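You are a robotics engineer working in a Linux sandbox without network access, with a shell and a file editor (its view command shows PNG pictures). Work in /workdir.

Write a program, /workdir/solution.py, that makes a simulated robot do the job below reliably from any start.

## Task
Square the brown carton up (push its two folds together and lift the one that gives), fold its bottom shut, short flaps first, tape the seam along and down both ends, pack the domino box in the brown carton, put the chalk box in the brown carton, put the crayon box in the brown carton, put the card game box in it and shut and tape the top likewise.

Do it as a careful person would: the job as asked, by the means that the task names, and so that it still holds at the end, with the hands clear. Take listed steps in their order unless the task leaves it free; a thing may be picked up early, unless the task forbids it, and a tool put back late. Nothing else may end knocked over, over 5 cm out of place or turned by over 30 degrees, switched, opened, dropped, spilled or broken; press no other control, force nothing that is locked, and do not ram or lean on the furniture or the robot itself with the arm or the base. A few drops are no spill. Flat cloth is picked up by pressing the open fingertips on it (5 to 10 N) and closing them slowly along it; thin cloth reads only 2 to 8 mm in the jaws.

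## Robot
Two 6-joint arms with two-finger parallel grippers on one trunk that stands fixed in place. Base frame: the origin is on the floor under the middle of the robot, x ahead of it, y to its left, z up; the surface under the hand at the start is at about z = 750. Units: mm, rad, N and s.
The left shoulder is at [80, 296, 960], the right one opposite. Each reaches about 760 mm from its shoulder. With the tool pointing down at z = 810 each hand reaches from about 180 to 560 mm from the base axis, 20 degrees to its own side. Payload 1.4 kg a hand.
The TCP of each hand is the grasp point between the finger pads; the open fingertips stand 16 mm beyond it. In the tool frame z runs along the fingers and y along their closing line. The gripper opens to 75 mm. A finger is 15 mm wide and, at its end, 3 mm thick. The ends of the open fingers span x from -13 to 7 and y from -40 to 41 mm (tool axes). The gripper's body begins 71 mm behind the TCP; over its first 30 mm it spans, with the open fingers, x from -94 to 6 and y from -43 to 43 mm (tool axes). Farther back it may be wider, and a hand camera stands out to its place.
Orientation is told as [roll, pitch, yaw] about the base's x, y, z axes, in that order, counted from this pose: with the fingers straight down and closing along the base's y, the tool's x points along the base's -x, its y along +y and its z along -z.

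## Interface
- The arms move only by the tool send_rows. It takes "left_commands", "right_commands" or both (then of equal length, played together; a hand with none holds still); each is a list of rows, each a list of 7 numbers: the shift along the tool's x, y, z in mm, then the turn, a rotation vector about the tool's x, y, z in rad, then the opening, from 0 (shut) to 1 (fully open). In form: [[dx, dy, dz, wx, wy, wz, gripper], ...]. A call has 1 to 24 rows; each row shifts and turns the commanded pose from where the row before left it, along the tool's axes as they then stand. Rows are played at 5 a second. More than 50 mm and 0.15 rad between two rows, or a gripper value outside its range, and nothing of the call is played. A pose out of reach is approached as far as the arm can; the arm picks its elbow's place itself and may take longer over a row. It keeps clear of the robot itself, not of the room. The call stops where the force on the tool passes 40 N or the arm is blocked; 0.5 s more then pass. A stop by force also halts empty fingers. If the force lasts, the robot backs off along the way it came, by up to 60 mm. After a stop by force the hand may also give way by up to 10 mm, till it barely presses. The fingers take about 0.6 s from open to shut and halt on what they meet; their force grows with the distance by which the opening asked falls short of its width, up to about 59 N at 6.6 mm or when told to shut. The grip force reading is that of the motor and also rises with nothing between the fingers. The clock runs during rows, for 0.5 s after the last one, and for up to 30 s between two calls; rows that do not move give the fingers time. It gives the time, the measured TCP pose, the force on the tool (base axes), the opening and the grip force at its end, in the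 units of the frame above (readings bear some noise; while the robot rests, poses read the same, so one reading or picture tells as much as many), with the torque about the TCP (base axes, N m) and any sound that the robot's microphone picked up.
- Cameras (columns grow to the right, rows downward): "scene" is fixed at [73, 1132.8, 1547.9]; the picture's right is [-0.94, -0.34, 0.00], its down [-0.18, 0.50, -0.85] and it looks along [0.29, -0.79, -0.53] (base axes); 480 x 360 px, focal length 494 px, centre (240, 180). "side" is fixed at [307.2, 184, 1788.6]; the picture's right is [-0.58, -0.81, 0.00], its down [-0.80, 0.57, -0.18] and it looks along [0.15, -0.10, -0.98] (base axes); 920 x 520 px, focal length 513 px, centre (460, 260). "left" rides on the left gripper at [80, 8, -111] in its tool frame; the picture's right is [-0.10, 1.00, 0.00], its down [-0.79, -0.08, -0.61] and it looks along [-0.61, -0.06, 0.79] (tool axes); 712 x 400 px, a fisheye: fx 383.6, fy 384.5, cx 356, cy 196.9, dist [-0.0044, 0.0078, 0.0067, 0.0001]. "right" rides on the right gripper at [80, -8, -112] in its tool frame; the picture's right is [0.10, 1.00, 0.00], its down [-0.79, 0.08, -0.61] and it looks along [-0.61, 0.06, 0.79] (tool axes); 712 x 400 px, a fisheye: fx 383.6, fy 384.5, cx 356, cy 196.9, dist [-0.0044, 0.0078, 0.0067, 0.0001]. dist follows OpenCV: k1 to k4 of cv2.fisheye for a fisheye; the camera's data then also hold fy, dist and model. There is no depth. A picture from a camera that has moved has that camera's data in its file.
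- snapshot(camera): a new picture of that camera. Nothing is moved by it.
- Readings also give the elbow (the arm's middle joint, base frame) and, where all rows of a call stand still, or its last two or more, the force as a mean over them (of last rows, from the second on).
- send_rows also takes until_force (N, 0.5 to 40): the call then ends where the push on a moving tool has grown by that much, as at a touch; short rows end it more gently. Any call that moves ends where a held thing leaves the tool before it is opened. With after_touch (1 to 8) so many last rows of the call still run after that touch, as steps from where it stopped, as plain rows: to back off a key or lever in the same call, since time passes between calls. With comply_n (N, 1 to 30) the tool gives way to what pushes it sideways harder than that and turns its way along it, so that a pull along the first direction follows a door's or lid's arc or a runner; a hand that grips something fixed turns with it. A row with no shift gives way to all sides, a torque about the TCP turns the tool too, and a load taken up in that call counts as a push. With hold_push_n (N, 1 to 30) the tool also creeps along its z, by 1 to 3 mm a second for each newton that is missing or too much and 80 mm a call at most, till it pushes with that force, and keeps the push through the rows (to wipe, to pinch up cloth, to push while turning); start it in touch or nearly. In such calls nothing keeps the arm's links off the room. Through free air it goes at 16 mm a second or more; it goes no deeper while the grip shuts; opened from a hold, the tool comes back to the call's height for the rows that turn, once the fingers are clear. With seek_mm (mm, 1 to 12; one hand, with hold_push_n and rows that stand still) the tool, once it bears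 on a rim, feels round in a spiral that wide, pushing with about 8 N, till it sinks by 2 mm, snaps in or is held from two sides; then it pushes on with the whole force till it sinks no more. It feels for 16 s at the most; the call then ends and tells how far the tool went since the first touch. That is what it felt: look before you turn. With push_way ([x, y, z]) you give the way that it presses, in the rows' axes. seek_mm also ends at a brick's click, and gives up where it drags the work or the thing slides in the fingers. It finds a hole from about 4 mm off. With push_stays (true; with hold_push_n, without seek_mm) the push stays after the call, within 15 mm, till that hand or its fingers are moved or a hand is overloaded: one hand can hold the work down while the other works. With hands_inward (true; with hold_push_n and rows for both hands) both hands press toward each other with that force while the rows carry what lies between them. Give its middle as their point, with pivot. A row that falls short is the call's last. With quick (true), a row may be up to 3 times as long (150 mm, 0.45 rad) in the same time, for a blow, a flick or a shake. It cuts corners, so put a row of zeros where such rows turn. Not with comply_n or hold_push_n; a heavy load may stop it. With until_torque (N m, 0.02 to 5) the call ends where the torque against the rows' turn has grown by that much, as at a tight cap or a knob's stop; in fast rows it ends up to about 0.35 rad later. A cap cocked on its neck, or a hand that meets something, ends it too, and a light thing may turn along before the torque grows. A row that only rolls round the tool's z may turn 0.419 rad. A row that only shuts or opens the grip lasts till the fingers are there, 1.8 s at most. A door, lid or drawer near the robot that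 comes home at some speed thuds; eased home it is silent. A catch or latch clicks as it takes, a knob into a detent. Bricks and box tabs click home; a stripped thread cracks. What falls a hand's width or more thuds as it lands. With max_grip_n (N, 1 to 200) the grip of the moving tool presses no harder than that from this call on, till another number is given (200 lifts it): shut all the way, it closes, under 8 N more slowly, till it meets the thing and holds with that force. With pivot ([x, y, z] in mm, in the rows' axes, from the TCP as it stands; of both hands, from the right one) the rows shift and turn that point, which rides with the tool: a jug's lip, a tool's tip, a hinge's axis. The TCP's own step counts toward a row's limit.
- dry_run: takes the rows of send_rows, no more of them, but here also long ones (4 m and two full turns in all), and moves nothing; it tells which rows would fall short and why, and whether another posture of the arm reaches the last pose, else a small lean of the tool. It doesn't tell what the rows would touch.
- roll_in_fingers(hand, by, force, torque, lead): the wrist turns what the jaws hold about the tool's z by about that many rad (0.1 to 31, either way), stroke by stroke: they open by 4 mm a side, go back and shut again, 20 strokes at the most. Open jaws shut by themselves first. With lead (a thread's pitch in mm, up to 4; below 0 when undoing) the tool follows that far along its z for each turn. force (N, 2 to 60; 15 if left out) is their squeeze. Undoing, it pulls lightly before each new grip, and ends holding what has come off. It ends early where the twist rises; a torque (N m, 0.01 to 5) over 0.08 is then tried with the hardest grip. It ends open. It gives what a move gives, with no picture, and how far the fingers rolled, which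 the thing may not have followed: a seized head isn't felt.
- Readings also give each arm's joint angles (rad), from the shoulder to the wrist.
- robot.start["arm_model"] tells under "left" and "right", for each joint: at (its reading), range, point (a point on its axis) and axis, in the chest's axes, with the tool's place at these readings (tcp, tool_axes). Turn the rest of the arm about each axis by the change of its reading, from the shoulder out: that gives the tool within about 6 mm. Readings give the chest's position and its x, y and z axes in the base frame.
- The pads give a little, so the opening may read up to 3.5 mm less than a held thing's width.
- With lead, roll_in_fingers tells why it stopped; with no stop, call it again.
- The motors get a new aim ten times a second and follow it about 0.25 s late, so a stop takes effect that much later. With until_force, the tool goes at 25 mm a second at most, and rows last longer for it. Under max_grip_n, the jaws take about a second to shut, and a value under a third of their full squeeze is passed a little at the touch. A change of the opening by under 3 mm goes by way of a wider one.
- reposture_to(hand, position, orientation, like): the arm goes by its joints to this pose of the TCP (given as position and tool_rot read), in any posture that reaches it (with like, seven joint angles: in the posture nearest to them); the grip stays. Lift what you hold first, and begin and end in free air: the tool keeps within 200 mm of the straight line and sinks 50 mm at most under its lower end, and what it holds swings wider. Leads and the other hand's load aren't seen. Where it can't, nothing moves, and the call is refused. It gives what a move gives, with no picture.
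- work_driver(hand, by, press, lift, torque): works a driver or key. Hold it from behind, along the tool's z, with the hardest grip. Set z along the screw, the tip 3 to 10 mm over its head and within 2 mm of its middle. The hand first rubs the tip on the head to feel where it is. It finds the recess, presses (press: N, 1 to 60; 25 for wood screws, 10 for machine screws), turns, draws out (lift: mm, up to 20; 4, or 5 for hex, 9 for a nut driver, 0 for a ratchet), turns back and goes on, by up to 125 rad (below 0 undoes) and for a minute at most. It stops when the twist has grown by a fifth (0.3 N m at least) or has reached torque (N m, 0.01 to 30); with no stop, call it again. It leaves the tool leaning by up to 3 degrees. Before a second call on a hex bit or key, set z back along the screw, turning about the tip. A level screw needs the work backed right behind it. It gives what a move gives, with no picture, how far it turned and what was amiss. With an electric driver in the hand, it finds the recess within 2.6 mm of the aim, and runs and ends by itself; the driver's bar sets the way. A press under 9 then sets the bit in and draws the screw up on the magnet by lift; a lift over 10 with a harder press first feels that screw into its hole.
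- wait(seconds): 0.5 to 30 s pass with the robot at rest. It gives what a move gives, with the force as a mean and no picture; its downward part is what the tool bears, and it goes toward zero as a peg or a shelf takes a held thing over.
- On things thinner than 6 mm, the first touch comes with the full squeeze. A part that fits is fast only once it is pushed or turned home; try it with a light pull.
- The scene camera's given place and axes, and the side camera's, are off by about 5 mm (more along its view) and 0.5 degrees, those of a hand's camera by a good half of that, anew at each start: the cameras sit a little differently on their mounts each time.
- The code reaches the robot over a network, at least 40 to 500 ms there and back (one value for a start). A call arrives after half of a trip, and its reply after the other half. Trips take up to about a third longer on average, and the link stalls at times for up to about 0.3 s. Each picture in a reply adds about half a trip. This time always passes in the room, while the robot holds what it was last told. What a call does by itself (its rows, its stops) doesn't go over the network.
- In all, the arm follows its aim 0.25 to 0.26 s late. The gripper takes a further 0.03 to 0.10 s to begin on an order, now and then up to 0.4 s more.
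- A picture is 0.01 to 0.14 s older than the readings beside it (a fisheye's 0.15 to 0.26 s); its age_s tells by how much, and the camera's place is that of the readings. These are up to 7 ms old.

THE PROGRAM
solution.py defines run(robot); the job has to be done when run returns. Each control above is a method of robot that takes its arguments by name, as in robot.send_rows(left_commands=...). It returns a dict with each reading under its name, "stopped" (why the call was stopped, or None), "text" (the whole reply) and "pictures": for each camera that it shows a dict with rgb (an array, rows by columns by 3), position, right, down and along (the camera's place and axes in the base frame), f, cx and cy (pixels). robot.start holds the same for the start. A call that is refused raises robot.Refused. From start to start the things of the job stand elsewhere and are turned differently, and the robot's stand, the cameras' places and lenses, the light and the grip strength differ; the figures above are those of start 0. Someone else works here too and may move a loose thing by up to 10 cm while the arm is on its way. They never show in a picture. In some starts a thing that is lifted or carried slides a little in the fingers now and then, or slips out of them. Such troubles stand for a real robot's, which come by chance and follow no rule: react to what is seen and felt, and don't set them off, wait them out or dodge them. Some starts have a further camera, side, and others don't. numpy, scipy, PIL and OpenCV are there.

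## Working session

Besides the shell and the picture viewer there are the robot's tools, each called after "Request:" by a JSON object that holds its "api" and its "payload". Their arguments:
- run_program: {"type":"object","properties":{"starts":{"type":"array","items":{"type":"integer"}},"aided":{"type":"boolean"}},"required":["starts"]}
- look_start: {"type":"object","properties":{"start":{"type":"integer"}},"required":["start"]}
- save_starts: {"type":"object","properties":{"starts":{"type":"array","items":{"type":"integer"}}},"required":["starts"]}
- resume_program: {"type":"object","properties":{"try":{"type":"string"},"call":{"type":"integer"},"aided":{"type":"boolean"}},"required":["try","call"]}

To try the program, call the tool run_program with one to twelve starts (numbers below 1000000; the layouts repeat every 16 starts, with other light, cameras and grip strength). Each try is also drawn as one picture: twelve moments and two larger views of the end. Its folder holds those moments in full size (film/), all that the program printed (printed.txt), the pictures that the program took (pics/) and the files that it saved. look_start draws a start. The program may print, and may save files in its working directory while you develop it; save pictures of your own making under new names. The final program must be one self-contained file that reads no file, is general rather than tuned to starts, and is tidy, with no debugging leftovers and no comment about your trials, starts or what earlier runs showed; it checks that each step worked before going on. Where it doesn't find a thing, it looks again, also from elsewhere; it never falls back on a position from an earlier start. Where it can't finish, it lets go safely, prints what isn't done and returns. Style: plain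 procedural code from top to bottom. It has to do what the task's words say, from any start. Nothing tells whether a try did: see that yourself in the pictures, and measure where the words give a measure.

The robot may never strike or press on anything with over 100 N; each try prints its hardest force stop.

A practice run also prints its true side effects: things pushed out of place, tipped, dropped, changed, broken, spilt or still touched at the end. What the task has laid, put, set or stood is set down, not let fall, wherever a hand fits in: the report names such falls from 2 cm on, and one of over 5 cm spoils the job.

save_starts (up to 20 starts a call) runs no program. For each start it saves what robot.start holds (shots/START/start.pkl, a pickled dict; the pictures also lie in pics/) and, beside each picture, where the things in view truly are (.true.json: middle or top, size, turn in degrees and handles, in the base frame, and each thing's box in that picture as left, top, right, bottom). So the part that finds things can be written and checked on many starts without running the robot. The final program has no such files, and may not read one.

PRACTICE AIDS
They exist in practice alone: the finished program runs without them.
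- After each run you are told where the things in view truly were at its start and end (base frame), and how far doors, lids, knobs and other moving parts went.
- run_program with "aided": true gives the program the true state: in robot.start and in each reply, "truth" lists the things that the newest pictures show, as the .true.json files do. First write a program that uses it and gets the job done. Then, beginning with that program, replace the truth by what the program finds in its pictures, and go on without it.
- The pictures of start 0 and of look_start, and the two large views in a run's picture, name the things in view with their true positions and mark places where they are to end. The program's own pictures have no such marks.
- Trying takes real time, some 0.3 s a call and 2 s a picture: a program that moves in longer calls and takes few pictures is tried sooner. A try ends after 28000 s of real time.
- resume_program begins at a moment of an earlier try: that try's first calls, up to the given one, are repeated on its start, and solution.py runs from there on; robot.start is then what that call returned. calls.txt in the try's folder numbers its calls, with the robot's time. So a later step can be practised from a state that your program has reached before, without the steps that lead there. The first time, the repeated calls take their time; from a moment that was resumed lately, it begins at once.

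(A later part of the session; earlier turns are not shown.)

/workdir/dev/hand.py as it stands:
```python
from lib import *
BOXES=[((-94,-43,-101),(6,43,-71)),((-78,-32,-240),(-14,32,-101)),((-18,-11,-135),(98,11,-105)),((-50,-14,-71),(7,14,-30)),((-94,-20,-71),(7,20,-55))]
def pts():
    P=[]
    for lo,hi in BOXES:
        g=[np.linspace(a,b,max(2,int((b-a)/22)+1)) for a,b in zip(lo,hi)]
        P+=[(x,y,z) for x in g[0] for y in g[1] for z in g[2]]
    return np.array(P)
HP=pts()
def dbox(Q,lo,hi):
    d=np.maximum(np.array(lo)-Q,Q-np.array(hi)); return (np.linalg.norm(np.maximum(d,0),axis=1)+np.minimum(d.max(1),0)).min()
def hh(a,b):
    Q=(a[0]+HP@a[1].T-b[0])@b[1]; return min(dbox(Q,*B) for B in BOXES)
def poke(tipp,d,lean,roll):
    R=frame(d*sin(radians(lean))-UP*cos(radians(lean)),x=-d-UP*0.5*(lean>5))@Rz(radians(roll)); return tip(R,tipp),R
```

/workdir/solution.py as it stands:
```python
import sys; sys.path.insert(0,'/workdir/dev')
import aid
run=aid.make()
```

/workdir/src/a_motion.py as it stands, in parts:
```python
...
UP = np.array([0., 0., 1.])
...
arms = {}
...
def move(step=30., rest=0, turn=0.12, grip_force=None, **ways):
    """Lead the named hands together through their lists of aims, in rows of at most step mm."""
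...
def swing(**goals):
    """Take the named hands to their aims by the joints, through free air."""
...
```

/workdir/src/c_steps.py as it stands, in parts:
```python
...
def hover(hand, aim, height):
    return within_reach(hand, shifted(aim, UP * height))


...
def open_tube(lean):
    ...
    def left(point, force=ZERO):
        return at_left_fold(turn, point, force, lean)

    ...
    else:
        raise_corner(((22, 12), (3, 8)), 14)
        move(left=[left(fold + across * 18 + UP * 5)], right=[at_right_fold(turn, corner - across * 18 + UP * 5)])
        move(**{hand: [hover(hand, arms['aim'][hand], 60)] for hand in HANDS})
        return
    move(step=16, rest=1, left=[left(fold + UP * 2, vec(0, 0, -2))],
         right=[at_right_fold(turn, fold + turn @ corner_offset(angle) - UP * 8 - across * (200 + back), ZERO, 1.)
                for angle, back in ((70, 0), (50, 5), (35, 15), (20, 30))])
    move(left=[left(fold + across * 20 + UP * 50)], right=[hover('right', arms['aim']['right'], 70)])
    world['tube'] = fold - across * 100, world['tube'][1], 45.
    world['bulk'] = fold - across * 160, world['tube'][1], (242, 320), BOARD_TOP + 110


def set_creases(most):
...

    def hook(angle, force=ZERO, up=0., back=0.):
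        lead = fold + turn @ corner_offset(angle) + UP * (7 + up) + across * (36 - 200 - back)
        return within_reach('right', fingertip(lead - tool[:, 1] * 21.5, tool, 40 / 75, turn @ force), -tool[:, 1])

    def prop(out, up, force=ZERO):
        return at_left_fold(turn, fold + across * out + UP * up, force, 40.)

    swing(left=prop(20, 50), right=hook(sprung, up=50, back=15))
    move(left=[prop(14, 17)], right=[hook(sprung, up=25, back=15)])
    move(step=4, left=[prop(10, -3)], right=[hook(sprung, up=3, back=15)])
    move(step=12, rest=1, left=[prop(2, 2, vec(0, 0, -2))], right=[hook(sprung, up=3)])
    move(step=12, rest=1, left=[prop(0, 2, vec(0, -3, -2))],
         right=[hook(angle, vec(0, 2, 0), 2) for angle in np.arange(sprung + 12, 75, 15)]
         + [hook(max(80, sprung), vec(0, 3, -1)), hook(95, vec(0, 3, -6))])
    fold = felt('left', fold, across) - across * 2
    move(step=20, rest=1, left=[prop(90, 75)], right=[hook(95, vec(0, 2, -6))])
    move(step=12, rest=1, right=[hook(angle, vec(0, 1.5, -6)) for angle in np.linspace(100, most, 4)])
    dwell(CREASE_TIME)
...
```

```bash
cd /workdir && cat dev/aid.py && cat dev/fake2.py
```

```text
"""dev wrapper: builds the job from src/, adds logging, checkpoints and (optionally) truth in place of vision"""
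import sys,pickle,os,types,time,copy
sys.path.insert(0,'/workdir/dev')
import numpy as np, lib, steps
from kin import *
np.set_printoptions(precision=1,suppress=True,linewidth=200)
def build(vision):
    J=types.ModuleType('job')
    for f in ['a_motion']+(['b_vision'] if vision else [])+['c_steps']:
        exec(compile(open(f'/workdir/src/{f}.py').read(),f+'.py','exec'),J.__dict__)
    return J
class Spy:
    def __init__(s,r,n=0): s.r=r; s.start=r.start; s.n=n; s.last=r.start; s.log=[]; s.truth={}; s.pics=[]; s.cur={}; s.note(r.start)
    def note(s,r):
        if 'left_position' in r: s.last=r
        for t in r.get('truth') or []: s.truth[t['name']]=t
        s.cur={t['name']:t for t in r.get('truth') or []} or getattr(s,'cur',{})
    def T(s): return s.cur
    def __getattr__(s,k):
        def f(**kw):
            r=getattr(s.r,k)(**kw); s.n+=1; s.note(r)
            if hasattr(s,'hook'): s.hook(k,kw,r)
            return r
        return f
def fmt(v): return ' '.join(f'{x:.0f}' for x in v)
def state(spy):
    T=spy.T(); o=steps.cpose(spy) if T else None; g=lambda n:(f"{T['brown carton '+n]['now']:.0f}" if 'brown carton '+n in T else '?')
    if o is None: return ''
    return f"C {fmt(o[0])} top {o[1][0,0]:.2f} {o[1][1,0]:.2f} {o[1][2,0]:.2f} az {degrees(atan2(o[1][1,1],o[1][0,1]))%180:.0f} th {o[2]:.0f} b "+' '.join(g(k+' bottom flap') for k in('left','right','front','back'))+' t '+' '.join(g(k+' top flap') for k in('left','right','front','back'))
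def truth_layer(J,spy,fake):
    W=J.world
    def snap(tag,hands=J.HANDS,fixed=()):
        if fake or getattr(J,'NOSNAP',0): return
        P={}
        for c in list(hands)+list(fixed): P[c]=spy.snapshot(camera=c)['pictures'][c]
        spy.pics.append(dict(tag=tag,n=spy.n,pics=P,truth=copy.deepcopy(spy.T()),alltruth=copy.deepcopy(spy.truth),world=copy.deepcopy(W),reply={k:v for k,v in spy.last.items() if k not in('pictures','truth')}))
    def gun():
        g=spy.truth['red tape gun']; W['gun']=J.flat(np.array(g['centre'])+Rz(radians(g['yaw']))@V(31,7.5,0)),g['yaw']
    def box(n): t=spy.truth[n]; W['boxes'][n]=J.flat(t['centre']),t['yaw']
    def survey():
        J.swing(**{h:(*J.arm_chain(h,V(-J.SIDE[h]*0.3,0,1.6,1.45,0,0))[:2],1.,J.ZERO) for h in J.HANDS}); snap('survey',fixed=('scene','side'))
        import lay; k=int(os.environ.get('LAY') or os.getcwd().split('start')[-1])%16; W['board']=V(*lay.BOARD[k],0),0.
        for n,t in {**lay.truth(k+16),**lay.truth(k)}.items(): spy.truth.setdefault(n,t)
        spy.truth.setdefault('red tape gun',{'centre':[lay.BOARD[k][0]+9,lay.BOARD[k][1]-360,788],'yaw':0})
        for n in J.BOXES: box(n)
        gun(); t=spy.truth['brown carton inside']; y=t['yaw']+90; W['tube']=J.flat(np.array(t['top'])+Rz(radians(y))@V(45,0,0)),y,0.
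    def see_tube():
        snap('tube',fixed=('scene',))
        if fake: return True
        c,R,th=steps.cpose(spy); W['tube']=J.flat(c-R@V(0,-70*cos(radians(th)),70*sin(radians(th)))),degrees(atan2(R[1,1],R[0,1]))-90,th; return True
    def carton(tag,level=None):
        snap(tag,fixed=('scene',))
        if fake: W['short']=W['long']=(90,90); return True
        c,R,th=steps.cpose(spy); want={J.BOTTOM_UP_Z:-1,J.UPRIGHT_Z:1,None:0}[level]
        if abs(R[2,0]-want)>0.15 or level and abs(c[2]-level)>12: raise J.Trouble('carton stands wrong')
        end='bottom' if want<0 else 'top'; g=lambda n:spy.truth.get(f'brown carton {n} {end} flap',{'now':0})['now']
        W['short']=g('left'),g('right'); W['long']=g('front'),g('back')
        c,R,th=steps.cpose(spy); a=degrees(atan2(R[1,1],R[0,1]))%180 if abs(R[2,1])<.7 else degrees(atan2(R[1,0],R[0,0]))%180
        W['carton']=J.flat(c),a; return True
    def see_box(n,h):
        snap('box '+n,(h,))
        if not fake: box(n)
        return True
    def see_gun():
        snap('gun',('right',))
        if not fake: gun()
        return True
    def see_roller(level):
        snap(f'roller {level}',('left',),('scene',))
        if fake: return J.ZERO
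        p,R=J.pose('right'); err=lib.true_gun(spy.truth['red tape gun'],R@J.gun_grip(True)[1].T)[0]-J.roller_position(); print('roller error',err); return err
    J.__dict__.update(survey=survey,see_tube=see_tube,see_carton=lambda l:carton(f'carton {l}',l),see_carton_on_end=lambda:carton('end'),
        see_box=see_box,find_box=lambda n:None if fake else box(n),see_gun=see_gun,find_gun=gun,see_roller=see_roller)
def make(vision=False,frm=None,steps_=None,patch=None):
    """frm=(run,step): go on from that run's checkpoint"""
    def run(robot):
        fake=type(robot).__name__=='Fake2'; J=build(vision); spy=Spy(robot); J.begin(spy); first=0; marks={}
        if not vision: truth_layer(J,spy,fake)
        if frm:
            marks=pickle.load(open(f'/workdir/runs/{frm[0]}/marks.pkl','rb')); m=marks[frm[1]]; first=frm[1]; marks={k:v for k,v in marks.items() if k<first}
            J.world.update(m['world']); J.arms.update(m['arms']); spy.n=m['n']; spy.truth={**m['truth'],**spy.truth}
        if patch: patch(J,spy)
        out=open('trace.txt','w')
        def hook(k,kw,r):
            if fake: return robot.check(J,k,kw)
            if k=='snapshot': return
            f=sys._getframe(2); names=[]
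            while f and f.f_code.co_filename in('a_motion.py','b_vision.py','c_steps.py'):
                if f.f_code.co_filename!='a_motion.py': names.append(f'{f.f_code.co_name}:{f.f_lineno}')
                f=f.f_back
            hs=[h for h in J.HANDS if h+'_commands' in kw]; J.arms['reply']=r
            s=f"{spy.n} t{r['clock']:.0f} {'<'.join(names[:2])} "+' '.join(f"{h[0]}[{fmt(J.pose(h)[0]-J.arms['aim'][h][0])} F {fmt(r[h+'_wrist_force'])} w{J.jaw_width(h):.0f}]" for h in hs)+' | '+state(spy)
            g=spy.T().get('red tape gun')
            if g and J.arms['load']['right'] and J.world['carton'] and any(n.startswith('run_tape') for n in names):
                o=steps.cpose(spy); e=J.heading(J.world['carton'][1]); A=np.array([e,np.cross(e,lib.UP),lib.UP])
                if o: s+=' roller '+fmt(A@(lib.true_gun(g,J.pose('right')[1]@J.gun_grip(True)[1].T)[0]-o[0]-lib.UP*52.3))
            for n in J.BOXES:
                if n in spy.T() and any(x.startswith(('pack_box','pick_box','drag','move_box')) for x in names):
                    t=spy.T()[n]
                    if np.abs(np.array(t['centre'])-seen.get(n,0)).max()>1.5: s+=f" {n[:4]} {fmt(t['centre'])} y{t['yaw']:.0f} t{t.get('tilt',0):.0f}"
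                    seen[n]=np.array(t['centre'])
            s+=' '+' '.join(l[:150] for l in r['text'].split('\n') if l.startswith(('heard','stopped')) or 'reach' in l)
            print(s,file=out,flush=True)
        seen={}; spy.hook=hook
        try:
            for i in range(first,(steps_ or len(J.STEPS))+1):
                marks[i]=dict(n=spy.n,world=copy.deepcopy(J.world),arms={k:copy.deepcopy(v) for k,v in J.arms.items() if k not in('robot','reply')},truth=copy.deepcopy(spy.truth),reply={k:v for k,v in spy.last.items() if k!='pictures'})
                pickle.dump(marks,open('marks.pkl','wb')); print('step',i,'call',spy.n,'t',spy.last['clock'],'' if fake else state(spy),flush=True)
                if i<(steps_ or len(J.STEPS)): J.STEPS[i]()
        except J.Trouble:
            print(''.join(l for l in __import__('traceback').format_exc().splitlines(True)[-7:]),state(spy) if not fake else '')
        finally:
            pickle.dump(spy.pics,open('looks.pkl','wb'))
    return run
"""ideal robot with a coarse collision check: fake2.py START... | RUN STEP"""
import sys,pickle,runpy,os,traceback
sys.path.insert(0,'/workdir/dev')
from fake import *
import hand as Hd
class Fake2(Fake):
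    fake=True
    def __init__(s,*a): super().__init__(*a); s.w={h:75. for h in BASE}; s.told=set(); s.rows=[]; s.calls=0
    def rep(s):
        r=super().rep(); r.pop('truth',None)
        for h in BASE:
            if hasattr(s,'J') and s.J.arms['aim'][h][3].any():
                p,R=s.J.arms['aim'][h][:2]; r[h+'_position']=list(p); r[h+'_tool_rot']=list(Rot.from_matrix(R@R0.T).as_euler('xyz'))
        for h in BASE: r[h+'_gripper_width']=s.w[h]
        return r
    def wait(s,seconds): s.t+=seconds; return s.rep()
    def send_rows(s,left_commands=None,right_commands=None,**k):
        s.rows=[]; C={'left':left_commands,'right':right_commands}; s.calls+=1
        names=[];f=sys._getframe(1); loc={}
        while f:
            if f.f_code.co_filename in('c_steps.py','a_motion.py'): names.append(f'{f.f_code.co_name}:{f.f_lineno}'); loc={**f.f_locals,**loc}
            f=f.f_back
        s.names=names
        for i in range(len(left_commands or right_commands)):
            for h in BASE:
                if C[h]:
                    w=C[h][i]; p,R=s.P[h]; s.P[h]=(p+R@w[:3],R@Rot.from_rotvec(w[3:6]).as_matrix()); assert np.linalg.norm(w[:3])<=50 and np.linalg.norm(w[3:6])<=0.15 and 0<=w[6]<=1,w
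                    m=ik(h,*s.P[h])[1]
                    if m<0: s.tell(f'reach {h}',round(m,2))
                    held=22 if any(n.startswith('grip_gun') for n in names) else {'d':46,'ch':45,'cr':50,'ca':54}[loc['name'][:1 if loc['name'][0]=='d' else 2]] if any(n.startswith('pick_box') for n in names) else 0
                    if w[6]>0: s.w[h]=w[6]*75
                    elif held or s.w[h] not in(22,46,45,50,54): s.w[h]=held
            s.rows.append(dict(s.P))
        s.t+=0.8+0.2*len(s.rows); return s.rep()
    def tell(s,what,val):
        key=(what,[n for n in s.names if not n.startswith(('move:','swing:','carry','both','roll:'))][:2]); k=str(key)
        if k not in s.told: s.told.add(k); print('   FAKE',*key,val)
    def check(s,J,k,kw):
        s.J=J
        if k!='send_rows': return
        free=any(n.startswith(('swing','lift_away','approach')) for n in s.names); worst={}
        soft=any(J.arms['aim'][h][3].any() for h in BASE)
        for P in s.rows if not soft else [{h:J.arms['aim'][h][:2] for h in BASE}]:
            d={'hand-hand':Hd.hh(P['left'],P['right'])-15}
            for h in BASE:
                Q=P[h][0]+np.vstack([Hd.HP,[(0,38,16),(0,-38,16)]])@P[h][1].T
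                d['beam '+h]=Hd.dbox(Q,(-80,-420,820),(160,420,885))-15; d['table '+h]=Q[:-2,2].min()-785
                if free and h+'_commands' in kw:
                    if len(J.arms['held'][h]): Q=np.vstack([Q,P[h][0]+J.arms['held'][h]@P[h][1].T])
                    d['carton '+h]=J.distance_to_block(Q,*J.world['bulk']).min()-20; d['low '+h]=Q[:,2].min()-805
            for n,v in d.items(): worst[n]=min(v,worst.get(n,0))
        for n,v in worst.items():
            if v<0: s.tell(n,round(v))
if __name__=='__main__':
    os.makedirs('/tmp/fk',exist_ok=True); os.chdir('/tmp/fk'); import aid
    if '_start' in sys.argv[1]:
        m=pickle.load(open(f'/workdir/runs/{sys.argv[1]}/marks.pkl','rb'))[int(sys.argv[2])]; r=Fake2(m['reply'],m['arms']['sent'])
        (runpy.run_path('/workdir/solution.py')['run'] if os.environ.get('SOL') else aid.make(False,(sys.argv[1],int(sys.argv[2]))))(r); print('call',m['n'],'time',r.t)
    else:
      for a in sys.argv[1:]:
        os.environ['LAY']=a; r=Fake2(pickle.load(open(f'/workdir/shots/{a}/start.pkl','rb')))
        try: (runpy.run_path('/workdir/solution.py')['run'] if os.environ.get('SOL') else aid.make())(r)
        except Exception: print(''.join(traceback.format_exc().splitlines(True)[-9:]))
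        print('== start',a,'time',round(r.t),'calls',r.calls)
```

```bash
cd /workdir && sed -n 318,362p src/c_steps.py; cat dev/lay.py; cat dev/cam.py; cat dev/mont.py dev/crop.py; cat dev/e1.py; cat solution.py
```

```text
    """A hand on its side of the carton: with a phase, on two fingers that turn with it, else on one point."""
    outward = turn[:, 1] * SIDE[hand]
    point = centre + outward * (half + out)
    if phase is None:
        tool = leaning(heading(-92 * SIDE[hand]), 60) @ about_z(-60 * SIDE[hand])
        return fingertip(point, tool, 0., -outward * force)
    forward = turn @ about_y(phase)[:, 0]
    tool = axes(forward * sin(radians(37)) - outward * cos(radians(37)), forward + outward)
    return fingertip(point, tool, 70 / 75, -outward * force, -4.)


def tip_over(centre, yaw, goal_yaw, corners, phases, hold):
    """Clamp the carton across its axis y, lift it, turn it a quarter about that axis and set it down."""
    goal, half = world['spot'], corners[:, 1].max()

    def clamps(middle, turn, force=0., out=0.):
        return {hand: clamp_aim(hand, middle + turn @ hold, turn, half, phases[hand], force, out) for hand in HANDS}

    def carry(stations, **pace):
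        move(**{hand: [station[hand] for station in stations] for hand in HANDS}, **pace)

    def raised(station, height):
        return {hand: hover(hand, aim, height) for hand, aim in station.items()}

    turn = about_z(yaw)
    swing(**raised(clamps(centre, turn, out=40), 35))
    carry([clamps(centre, turn, out=20)])
    carry([clamps(centre, turn, 1.), clamps(centre, turn, CLAMP_FORCE)], step=6, rest=1)
    stations = []
    for share in np.linspace(0, 1, 11):
        turn = about_z(yaw + (goal_yaw - yaw) * share ** 2) @ about_y(90 * share)
        middle = flat(centre + (goal - centre) * share) + UP * (BOARD_TOP + 35 - (corners @ turn[2]).min())
        stations.append(clamps(middle, turn, CLAMP_FORCE))
    carry(stations, step=22, rest=1)
    middle = middle - UP * 37
    carry([clamps(middle, turn, CLAMP_FORCE), clamps(middle, turn, 1.)], step=6, rest=1)
    carry([raised(clamps(middle, turn, out=15), 8), raised(clamps(middle, turn, out=35), 45)], step=12)
    world['carton'] = goal, WORK_HEADING
    world['bulk'] = goal, goal_yaw, np.ptp(corners, axis=0)[:0:-1], BOARD_TOP + np.ptp(corners[:, 0])
    withdraw(*HANDS)


def stand_bottom_up():
    centre, yaw, angle = world['tube']
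    middle = flat(centre) + UP * (BOARD_TOP + 2) + about_z(yaw) @ corner_offset(angle) / 2
from kin import *
import json,glob,pickle
def truth(s):
    T={}
    for f in glob.glob(f'/workdir/shots/{s}/pics/*.true.json'):
        for t in json.load(open(f))['things']: T[t['name']]=t
    return T
SZ={'domino box':(115,46,36),'chalk box':(85,45,30),'crayon box':(95,50,28),'card game box':(82,54,24)}
BOARD=[(480,96),(390,-90),(490,10),(440,10),(390,110),(390,10),(490,60),(390,-90),(390,10),(390,10),(440,10),(490,60),(390,-90),(390,-40),(390,-40),(390,-40)]
if __name__=='__main__':
  import cv2
  W=np.full((4*330,4*470,3),255,np.uint8)
  for s in range(16):
    T=truth(s); st=pickle.load(open(f'/workdir/shots/{s}/start.pkl','rb'))
    px=lambda p:(int(235+(s%4)*470-p[1]*.42),int(330*(s//4)+335-p[0]*.42))
    def rect(c,size,yaw,col):
        P=[px(V(*c[:2],0)+Rz(radians(yaw))@V(a*size[0]/2,b*size[1]/2,0)) for a,b in((1,1),(1,-1),(-1,-1),(-1,1))]
        cv2.polylines(W,[np.array(P)],True,col,2)
    B={'centre':BOARD[s],'yaw':-90}; rect(B['centre'],(880,400),B['yaw'],(0,0,0))
    t=T.get('brown carton inside',{'yaw':-90,'top':(BOARD[s][0]-45,BOARD[s][1]+70,0)}); Rc=Rz(radians(t['yaw']+90)); c=np.array(t['top'])+Rc@V(45,-70,0); rect(c,(241,340),t['yaw']+90,(30,100,160))
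    for n,col in zip(SZ,((0,0,255),(0,160,0),(0,200,230),(255,0,0))):
        if n in T: rect(T[n]['centre'],SZ[n],T[n]['yaw'],col)
    g=([v for k,v in T.items() if 'tape gun' in k]+[None])[0]
    if g: rect(g['centre'],(300,110),g['yaw'],(0,120,255))
    for h in BASE: cv2.circle(W,px(BASE[h]),4,(0,0,0),-1); cv2.ellipse(W,px(BASE[h]),(int(485*.42),)*2,0,180,360,(200,200,200))
    cv2.drawMarker(W,px((390,0)),(255,0,255))
    cv2.putText(W,f"{s} {'side' if 'side' in st['pictures'] else ''}",((s%4)*470+5,330*(s//4)+25),0,0.7,(0,0,0),2)
    print(s,'side' in st['pictures'],np.round(st['pictures']['scene']['position']),g and (g['name'],g['yaw'],np.round(np.array(g['centre'][:2])-BOARD[s])),[k for k in T if not k.startswith('brown') and k not in SZ and 'gun' not in k and 'board' not in k])
  cv2.imwrite('/workdir/v/a.png',W)
from kin import *
import cv2, json
from PIL import Image
class Cam:
    def __init__(s,d):
        s.p=np.array(d['position'],float); M=np.column_stack([d['right'],d['down'],d['along']]).astype(float)
        u,_,v=np.linalg.svd(M); s.R=u@v
        s.f=d['f']; s.fy=d.get('fy',d['f']); s.c=V(d['cx'],d['cy']); s.k=np.array(d['dist']) if d.get('model')=='fisheye' else None
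        s.rgb=d.get('rgb')
    def proj(s,P):
        Q=(np.atleast_2d(P)-s.p)@s.R
        if s.k is None: xy=Q[:,:2]/Q[:,2:3]
        else:
            r=np.hypot(Q[:,0],Q[:,1])+1e-9; t=np.arctan2(r,Q[:,2]); t2=t*t
            xy=Q[:,:2]*(t*(1+t2*(s.k[0]+t2*(s.k[1]+t2*(s.k[2]+t2*s.k[3]))))/r)[:,None]
        return xy*[s.f,s.fy]+s.c-0.5
    def ray(s,uv):
        xy=(np.atleast_2d(uv)+0.5-s.c)/[s.f,s.fy]
        if s.k is None: d=np.column_stack([xy,np.ones(len(xy))])
        else:
            r=np.hypot(*xy.T)+1e-9; t=r.copy()
            for _ in range(8):
                t2=t*t; t=r/(1+t2*(s.k[0]+t2*(s.k[1]+t2*(s.k[2]+t2*s.k[3]))))
            d=np.column_stack([xy*(np.sin(t)/r)[:,None],np.cos(t)])
        d=d@s.R.T
        return d/np.linalg.norm(d,axis=1,keepdims=True)
    def hit(s,uv,z):
        d=s.ray(uv); return s.p+d*((z-s.p[2])/d[:,2])[:,None]
def load(path):
    d=json.load(open(path[:-4]+'.json')) if __import__('os').path.exists(path[:-4]+'.json') else json.load(open(__import__('os').path.dirname(path)+'/000_'+path[:-4].split('_')[-1]+'.json'))
    d['rgb']=np.array(Image.open(path).convert('RGB')); return Cam(d)
def box_edges(c,size,yaw):
    R=Rz(radians(yaw)); P=np.array([[x,y,z] for x in(-.5,.5) for y in(-.5,.5) for z in(-.5,.5)])*size@R.T+c
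    return [(P[i],P[j]) for i in range(8) for j in range(i) if bin(i^j).count('1')==1]
def draw(img,cam,edges,col=(255,0,255),S=1):
    for a,b in edges:
        uv=(cam.proj(np.linspace(a,b,20))+0.5)*S-0.5
        if np.abs(uv).max()<5000: cv2.polylines(img,[np.round(uv*16).astype(np.int32)],False,col,1,cv2.LINE_AA,4)
def ortho(cam,z,x0,x1,y0,y1,res=1.0):
    xs=np.arange(x1,x0,-res); ys=np.arange(y1,y0,-res)
    X,Y=np.meshgrid(xs,ys,indexing='ij'); uv=cam.proj(np.column_stack([X.ravel(),Y.ravel(),np.full(X.size,z)])).reshape(*X.shape,2).astype(np.float32)
    return cv2.remap(cam.rgb,uv[...,0],uv[...,1],cv2.INTER_CUBIC)
import sys
from PIL import Image, ImageDraw
def mont(files,out,cols=2,scale=1.0):
    ims=[Image.open(f).convert('RGB') for f in files]
    ims=[i.resize((int(i.width*scale),int(i.height*scale)),Image.LANCZOS) for i in ims]
    w=max(i.width for i in ims);h=max(i.height for i in ims)
    W=Image.new('RGB',(w*cols,h*((len(ims)+cols-1)//cols)))
    for k,i in enumerate(ims):
        ImageDraw.Draw(i).text((4,4),files[k].split('/')[-1],fill=(255,255,0))
        W.paste(i,((k%cols)*w,(k//cols)*h))
    W.save(out)
if __name__=='__main__':
    mont(sys.argv[4:],sys.argv[1],int(sys.argv[2]),float(sys.argv[3]))
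import sys,glob
from PIL import Image
# crop.py x0 y0 x1 y1 scale files...
x0,y0,x1,y1=map(int,sys.argv[1:5]); s=float(sys.argv[5]); fs=sys.argv[6:]
w,h=int((x1-x0)*s),int((y1-y0)*s); n=max(1,min(len(fs),1900//w))
o=Image.new('RGB',(w*n,h*((len(fs)+n-1)//n)))
for i,f in enumerate(fs): o.paste(Image.open(f).convert('RGB').crop((x0,y0,x1,y1)).resize((w,h),Image.LANCZOS),(w*(i%n),h*(i//n)))
o.save('/workdir/v/a.png')
from math import *
import numpy as np, os
def patch(J,spy):
    J.NOSNAP=1; V=J.vec; UP=J.UP; fake=type(spy.r).__name__=='Fake2'
    def th():
        T=spy.T(); return T['brown carton left wall']['now'] if 'brown carton left wall' in T else 180-T['brown carton back wall']['now'] if 'brown carton back wall' in T else -1
    def variant(tl,tr,side,yaw):
        J.see_tube(0)
        turn,fold,hinge=J.lying_folds(); ac=turn[:,1]; corner=hinge-ac*140
        def at(h,p,F=(0,0,0)):
            s=J.SIDE[h]; t=tl if h=='left' else tr
            if side=='x': return J.fingertip(p,turn@J.axes(V(0,-s*sin(radians(t)),-cos(radians(t))),V(0,-s,0)),0.,turn@V(*F),5.)
            tool=turn@J.about_z(-s*yaw)@J.about_y(-side)@J.axes(V(0,-s*sin(radians(t)),-cos(radians(t))),V(-1,0,0))
            return J.fingertip(p,tool,0.,turn@V(*F))
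        def both(l,r,**k): J.move(left=[at('left',*x) for x in l],right=[at('right',*x) for x in r],**k)
        J.swing(left=at('left',fold+ac*20+UP*40),right=at('right',corner-ac*20+UP*40))
        both([(fold+ac*20+UP*12,),(fold+ac*20+UP*3,(0,0,-2)),(fold+ac*20+UP*2,(0,0,-4))],[(corner-ac*20+UP*12,),(corner-ac*20+UP*3,(0,0,-2)),(corner-ac*20+UP*2,(0,0,-4))],step=10,rest=1)
        z=[round(J.tip_position(h)[2]-759) for h in J.HANDS]
        both([(fold+UP*2,(0,-5,-3))],[(corner+UP*2,(0,5,-3))],step=7,rest=1)
        fold=fold+ac*((J.tip_position('left')-fold)@ac); corner=corner+ac*((J.tip_position('right')-corner)@ac)
        out=[]
        for f,h,d in ((12,3,-2),(12,12,0),(17,12,0),(23,12,0),(31,12,0)):
            both([(fold+UP*2,(0,-f,-2))],[(corner+UP*h,(0,f,d))],step=12,rest=1)
            out.append(f"{-spy.last['right_wrist_force'][1]:.0f}:{th():.1f}")
            if th()>3.5 or abs(spy.last['right_wrist_force'][1])<4 and not fake: break
        print((tl,tr,side,yaw),z,round((fold-corner)@ac),*[o.replace(':2.0','') for o in out],flush=True)
        both([(fold+UP*3,(0,-5,-2)),(fold+ac*15+UP*5,),(fold+UP*50,)],[(corner+UP*3,(0,5,-1)),(corner-ac*15+UP*5,),(corner+UP*50,)],step=15)
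    def exp():
        A=[(48,48,0,0),(54,54,0,0),(54,54,10,15),(44,44,10,15),(48,48,10,15),(48,6,0,0),(54,20,0,0),(48,48,10,0),(48,48,0,15),(8,8,'x',0),(14,14,'x',0),(22,22,'x',0)]
        k=int(os.environ.get('LAY') or os.getcwd().split('start')[-1])//16
        for v in (A*3)[k*2:k*2+8]:
            try: variant(*v)
            except J.Trouble as e: print(v,str(e)[:60])
    def prep():
        J.survey(); J.world['spot']=V(378,0,0)
    J.STEPS[0]=prep; J.STEPS[1]=exp
import sys; sys.path.insert(0,'/workdir/dev')
import aid
run=aid.make()
```

```bash
cd /workdir && time python dev/fake2.py 14 9 0 7 2>&1 | cut -c1-170 | grep -v '^step'
```

```text
   FAKE table left ['open_tube:231', 'square_up:308'] -11
   FAKE table left ['open_tube:232', 'square_up:308'] -4
   FAKE table left ['raise_corner:245', 'open_tube:247'] -4
   FAKE table left ['raise_corner:245', 'open_tube:248'] -4
   FAKE table left ['raise_corner:245', 'open_tube:249'] -4
   FAKE table left ['raise_corner:245', 'open_tube:253'] -4
   FAKE table left ['raise_corner:245', 'open_tube:256'] -4
   FAKE table left ['open_tube:263', 'square_up:308'] -4
   FAKE carton left ['withdraw:367', 'square_up:311'] -9
   FAKE carton left ['set_creases:284', 'square_up:310'] -29
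   FAKE low left ['set_creases:284', 'square_up:310'] -20
   FAKE carton right ['set_creases:284', 'square_up:310'] -2
   FAKE table left ['set_creases:286', 'square_up:310'] -3
   FAKE beam left ['tip_over:353', 'stand_bottom_up:363'] -8
   FAKE beam left ['tip_over:354', 'stand_bottom_up:363'] -18
   FAKE hand-hand ['fold_short_flaps:413', 'fold_flaps:453'] -11
   FAKE hand-hand ['fold_long_flaps:443', 'fold_flaps:453'] -5
   FAKE carton left ['tip_over:343', 'turn_upright:370'] -4
   FAKE carton left ['tip_over:343', 'turn_upright:374'] -6
   FAKE beam right ['tip_over:343', 'turn_upright:374'] -1
   FAKE beam right ['tip_over:344', 'turn_upright:374'] -3
   FAKE beam left ['fold_short_flaps:411', 'fold_flaps:453'] -6
== start 14 time 711 calls 295
   FAKE table left ['open_tube:231', 'square_up:308'] -11
   FAKE table left ['open_tube:232', 'square_up:308'] -4
   FAKE table left ['raise_corner:245', 'open_tube:247'] -4
   FAKE table left ['raise_corner:245', 'open_tube:248'] -4
   FAKE table left ['raise_corner:245', 'open_tube:249'] -4
   FAKE table left ['raise_corner:245', 'open_tube:253'] -4
   FAKE table left ['raise_corner:245', 'open_tube:256'] -4
   FAKE table left ['open_tube:263', 'square_up:308'] -4
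   FAKE carton left ['withdraw:367', 'square_up:311'] -9
   FAKE carton left ['set_creases:284', 'square_up:310'] -29
   FAKE low left ['set_creases:284', 'square_up:310'] -20
   FAKE carton right ['set_creases:284', 'square_up:310'] -2
   FAKE table left ['set_creases:286', 'square_up:310'] -3
   FAKE beam left ['tip_over:353', 'stand_bottom_up:363'] -8
   FAKE beam left ['tip_over:354', 'stand_bottom_up:363'] -18
   FAKE hand-hand ['fold_short_flaps:413', 'fold_flaps:453'] -8
   FAKE hand-hand ['fold_long_flaps:443', 'fold_flaps:453'] -5
   FAKE carton left ['tip_over:343', 'turn_upright:370'] -4
   FAKE carton left ['tip_over:343', 'turn_upright:374'] -6
   FAKE beam right ['tip_over:343', 'turn_upright:374'] -1
   FAKE beam right ['tip_over:344', 'turn_upright:374'] -3
   FAKE beam left ['fold_short_flaps:411', 'fold_flaps:453'] -6
== start 9 time 707 calls 294
   FAKE low right ['approach:74', 'move_box_clear:162'] 0
   FAKE low right ['lift_away:78', 'move_box_clear:167'] -1
   FAKE table left ['open_tube:231', 'square_up:308'] -11
   FAKE table left ['open_tube:232', 'square_up:308'] -4
   FAKE table left ['raise_corner:245', 'open_tube:247'] -4
   FAKE table left ['raise_corner:245', 'open_tube:248'] -4
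   FAKE table left ['raise_corner:245', 'open_tube:249'] -4
   FAKE table left ['raise_corner:245', 'open_tube:253'] -4
   FAKE table left ['raise_corner:245', 'open_tube:256'] -4
   FAKE table left ['open_tube:263', 'square_up:308'] -4
   FAKE carton left ['withdraw:367', 'square_up:311'] -8
   FAKE carton left ['set_creases:284', 'square_up:310'] -29
   FAKE low left ['set_creases:284', 'square_up:310'] -20
   FAKE carton right ['set_creases:284', 'square_up:310'] -2
   FAKE table left ['set_creases:286', 'square_up:310'] -3
   FAKE beam left ['tip_over:353', 'stand_bottom_up:363'] -4
   FAKE beam left ['tip_over:354', 'stand_bottom_up:363'] -11
   FAKE hand-hand ['fold_short_flaps:413', 'fold_flaps:453'] -7
   FAKE hand-hand ['fold_long_flaps:443', 'fold_flaps:453'] -5
   FAKE carton left ['tip_over:343', 'turn_upright:370'] -4
   FAKE carton left ['tip_over:343', 'turn_upright:374'] -6
   FAKE beam left ['fold_short_flaps:411', 'fold_flaps:453'] -6
== start 0 time 775 calls 330
   FAKE beam left ['move_box_clear:163', 'clear_areas:174'] -4
   FAKE beam left ['set_jaws:353', 'move_box_clear:164'] -4
   FAKE table left ['open_tube:231', 'square_up:308'] -11
   FAKE table left ['open_tube:232', 'square_up:308'] -4
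   FAKE table left ['raise_corner:245', 'open_tube:247'] -4
   FAKE table left ['raise_corner:245', 'open_tube:248'] -4
   FAKE table left ['raise_corner:245', 'open_tube:249'] -4
   FAKE table left ['raise_corner:245', 'open_tube:253'] -4
   FAKE table left ['raise_corner:245', 'open_tube:256'] -4
   FAKE table left ['open_tube:263', 'square_up:308'] -4
   FAKE beam right ['open_tube:263', 'square_up:308'] -18
   FAKE beam right ['open_tube:266', 'square_up:308'] -4
   FAKE carton left ['withdraw:367', 'square_up:311'] -9
   FAKE carton left ['set_creases:284', 'square_up:310'] -29
   FAKE low left ['set_creases:284', 'square_up:310'] -20
   FAKE carton right ['set_creases:284', 'square_up:310'] -2
   FAKE table left ['set_creases:286', 'square_up:310'] -3
   FAKE beam left ['tip_over:353', 'stand_bottom_up:363'] -8
   FAKE beam left ['tip_over:354', 'stand_bottom_up:363'] -18
   FAKE hand-hand ['fold_short_flaps:413', 'fold_flaps:453'] -11
   FAKE hand-hand ['fold_long_flaps:443', 'fold_flaps:453'] -5
   FAKE carton left ['tip_over:343', 'turn_upright:370'] -4
   FAKE carton left ['tip_over:343', 'turn_upright:374'] -6
   FAKE beam right ['tip_over:343', 'turn_upright:374'] -1
   FAKE beam right ['tip_over:344', 'turn_upright:374'] -3
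   FAKE beam left ['fold_short_flaps:411', 'fold_flaps:453'] -6
== start 7 time 714 calls 294
real	0m20.282s
user	0m20.277s
sys	0m0.092s
```

```bash
cd /workdir && python - <<'E'
p='src/c_steps.py'; s=open(p).read()
s=s.replace("""    swing(left=prop(20, 50), right=hook(sprung, up=50, back=15))
    move(left=[prop(14, 17)], right=[hook(sprung, up=25, back=15)])
""","""    swing(left=prop(45, 100), right=hook(sprung, up=65, back=15))
    move(left=[prop(20, 50), prop(14, 17)], right=[hook(sprung, up=45, back=15), hook(sprung, up=25, back=15)])
""")
s=s.replace("move(left=[left(fold + across * 20 + UP * 50)], right=[hover('right', arms['aim']['right'], 70)])","move(left=[left(fold + across * 20 + UP * 40), left(fold + across * 45 + UP * 90)], right=[hover('right', arms['aim']['right'], 70)])")
open(p,'w').write(s)
E
python dev/fake2.py 14 2>&1 | cut -c1-170 | grep -v '^step' | grep -v 'table left'
```

```text
   FAKE beam left ['tip_over:353', 'stand_bottom_up:363'] -8
   FAKE beam left ['tip_over:354', 'stand_bottom_up:363'] -18
   FAKE hand-hand ['fold_short_flaps:413', 'fold_flaps:453'] -11
   FAKE hand-hand ['fold_long_flaps:443', 'fold_flaps:453'] -5
   FAKE carton left ['tip_over:343', 'turn_upright:370'] -4
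   FAKE carton left ['tip_over:343', 'turn_upright:374'] -6
   FAKE beam right ['tip_over:343', 'turn_upright:374'] -1
   FAKE beam right ['tip_over:344', 'turn_upright:374'] -3
   FAKE beam left ['fold_short_flaps:411', 'fold_flaps:453'] -6
== start 14 time 709 calls 295
```

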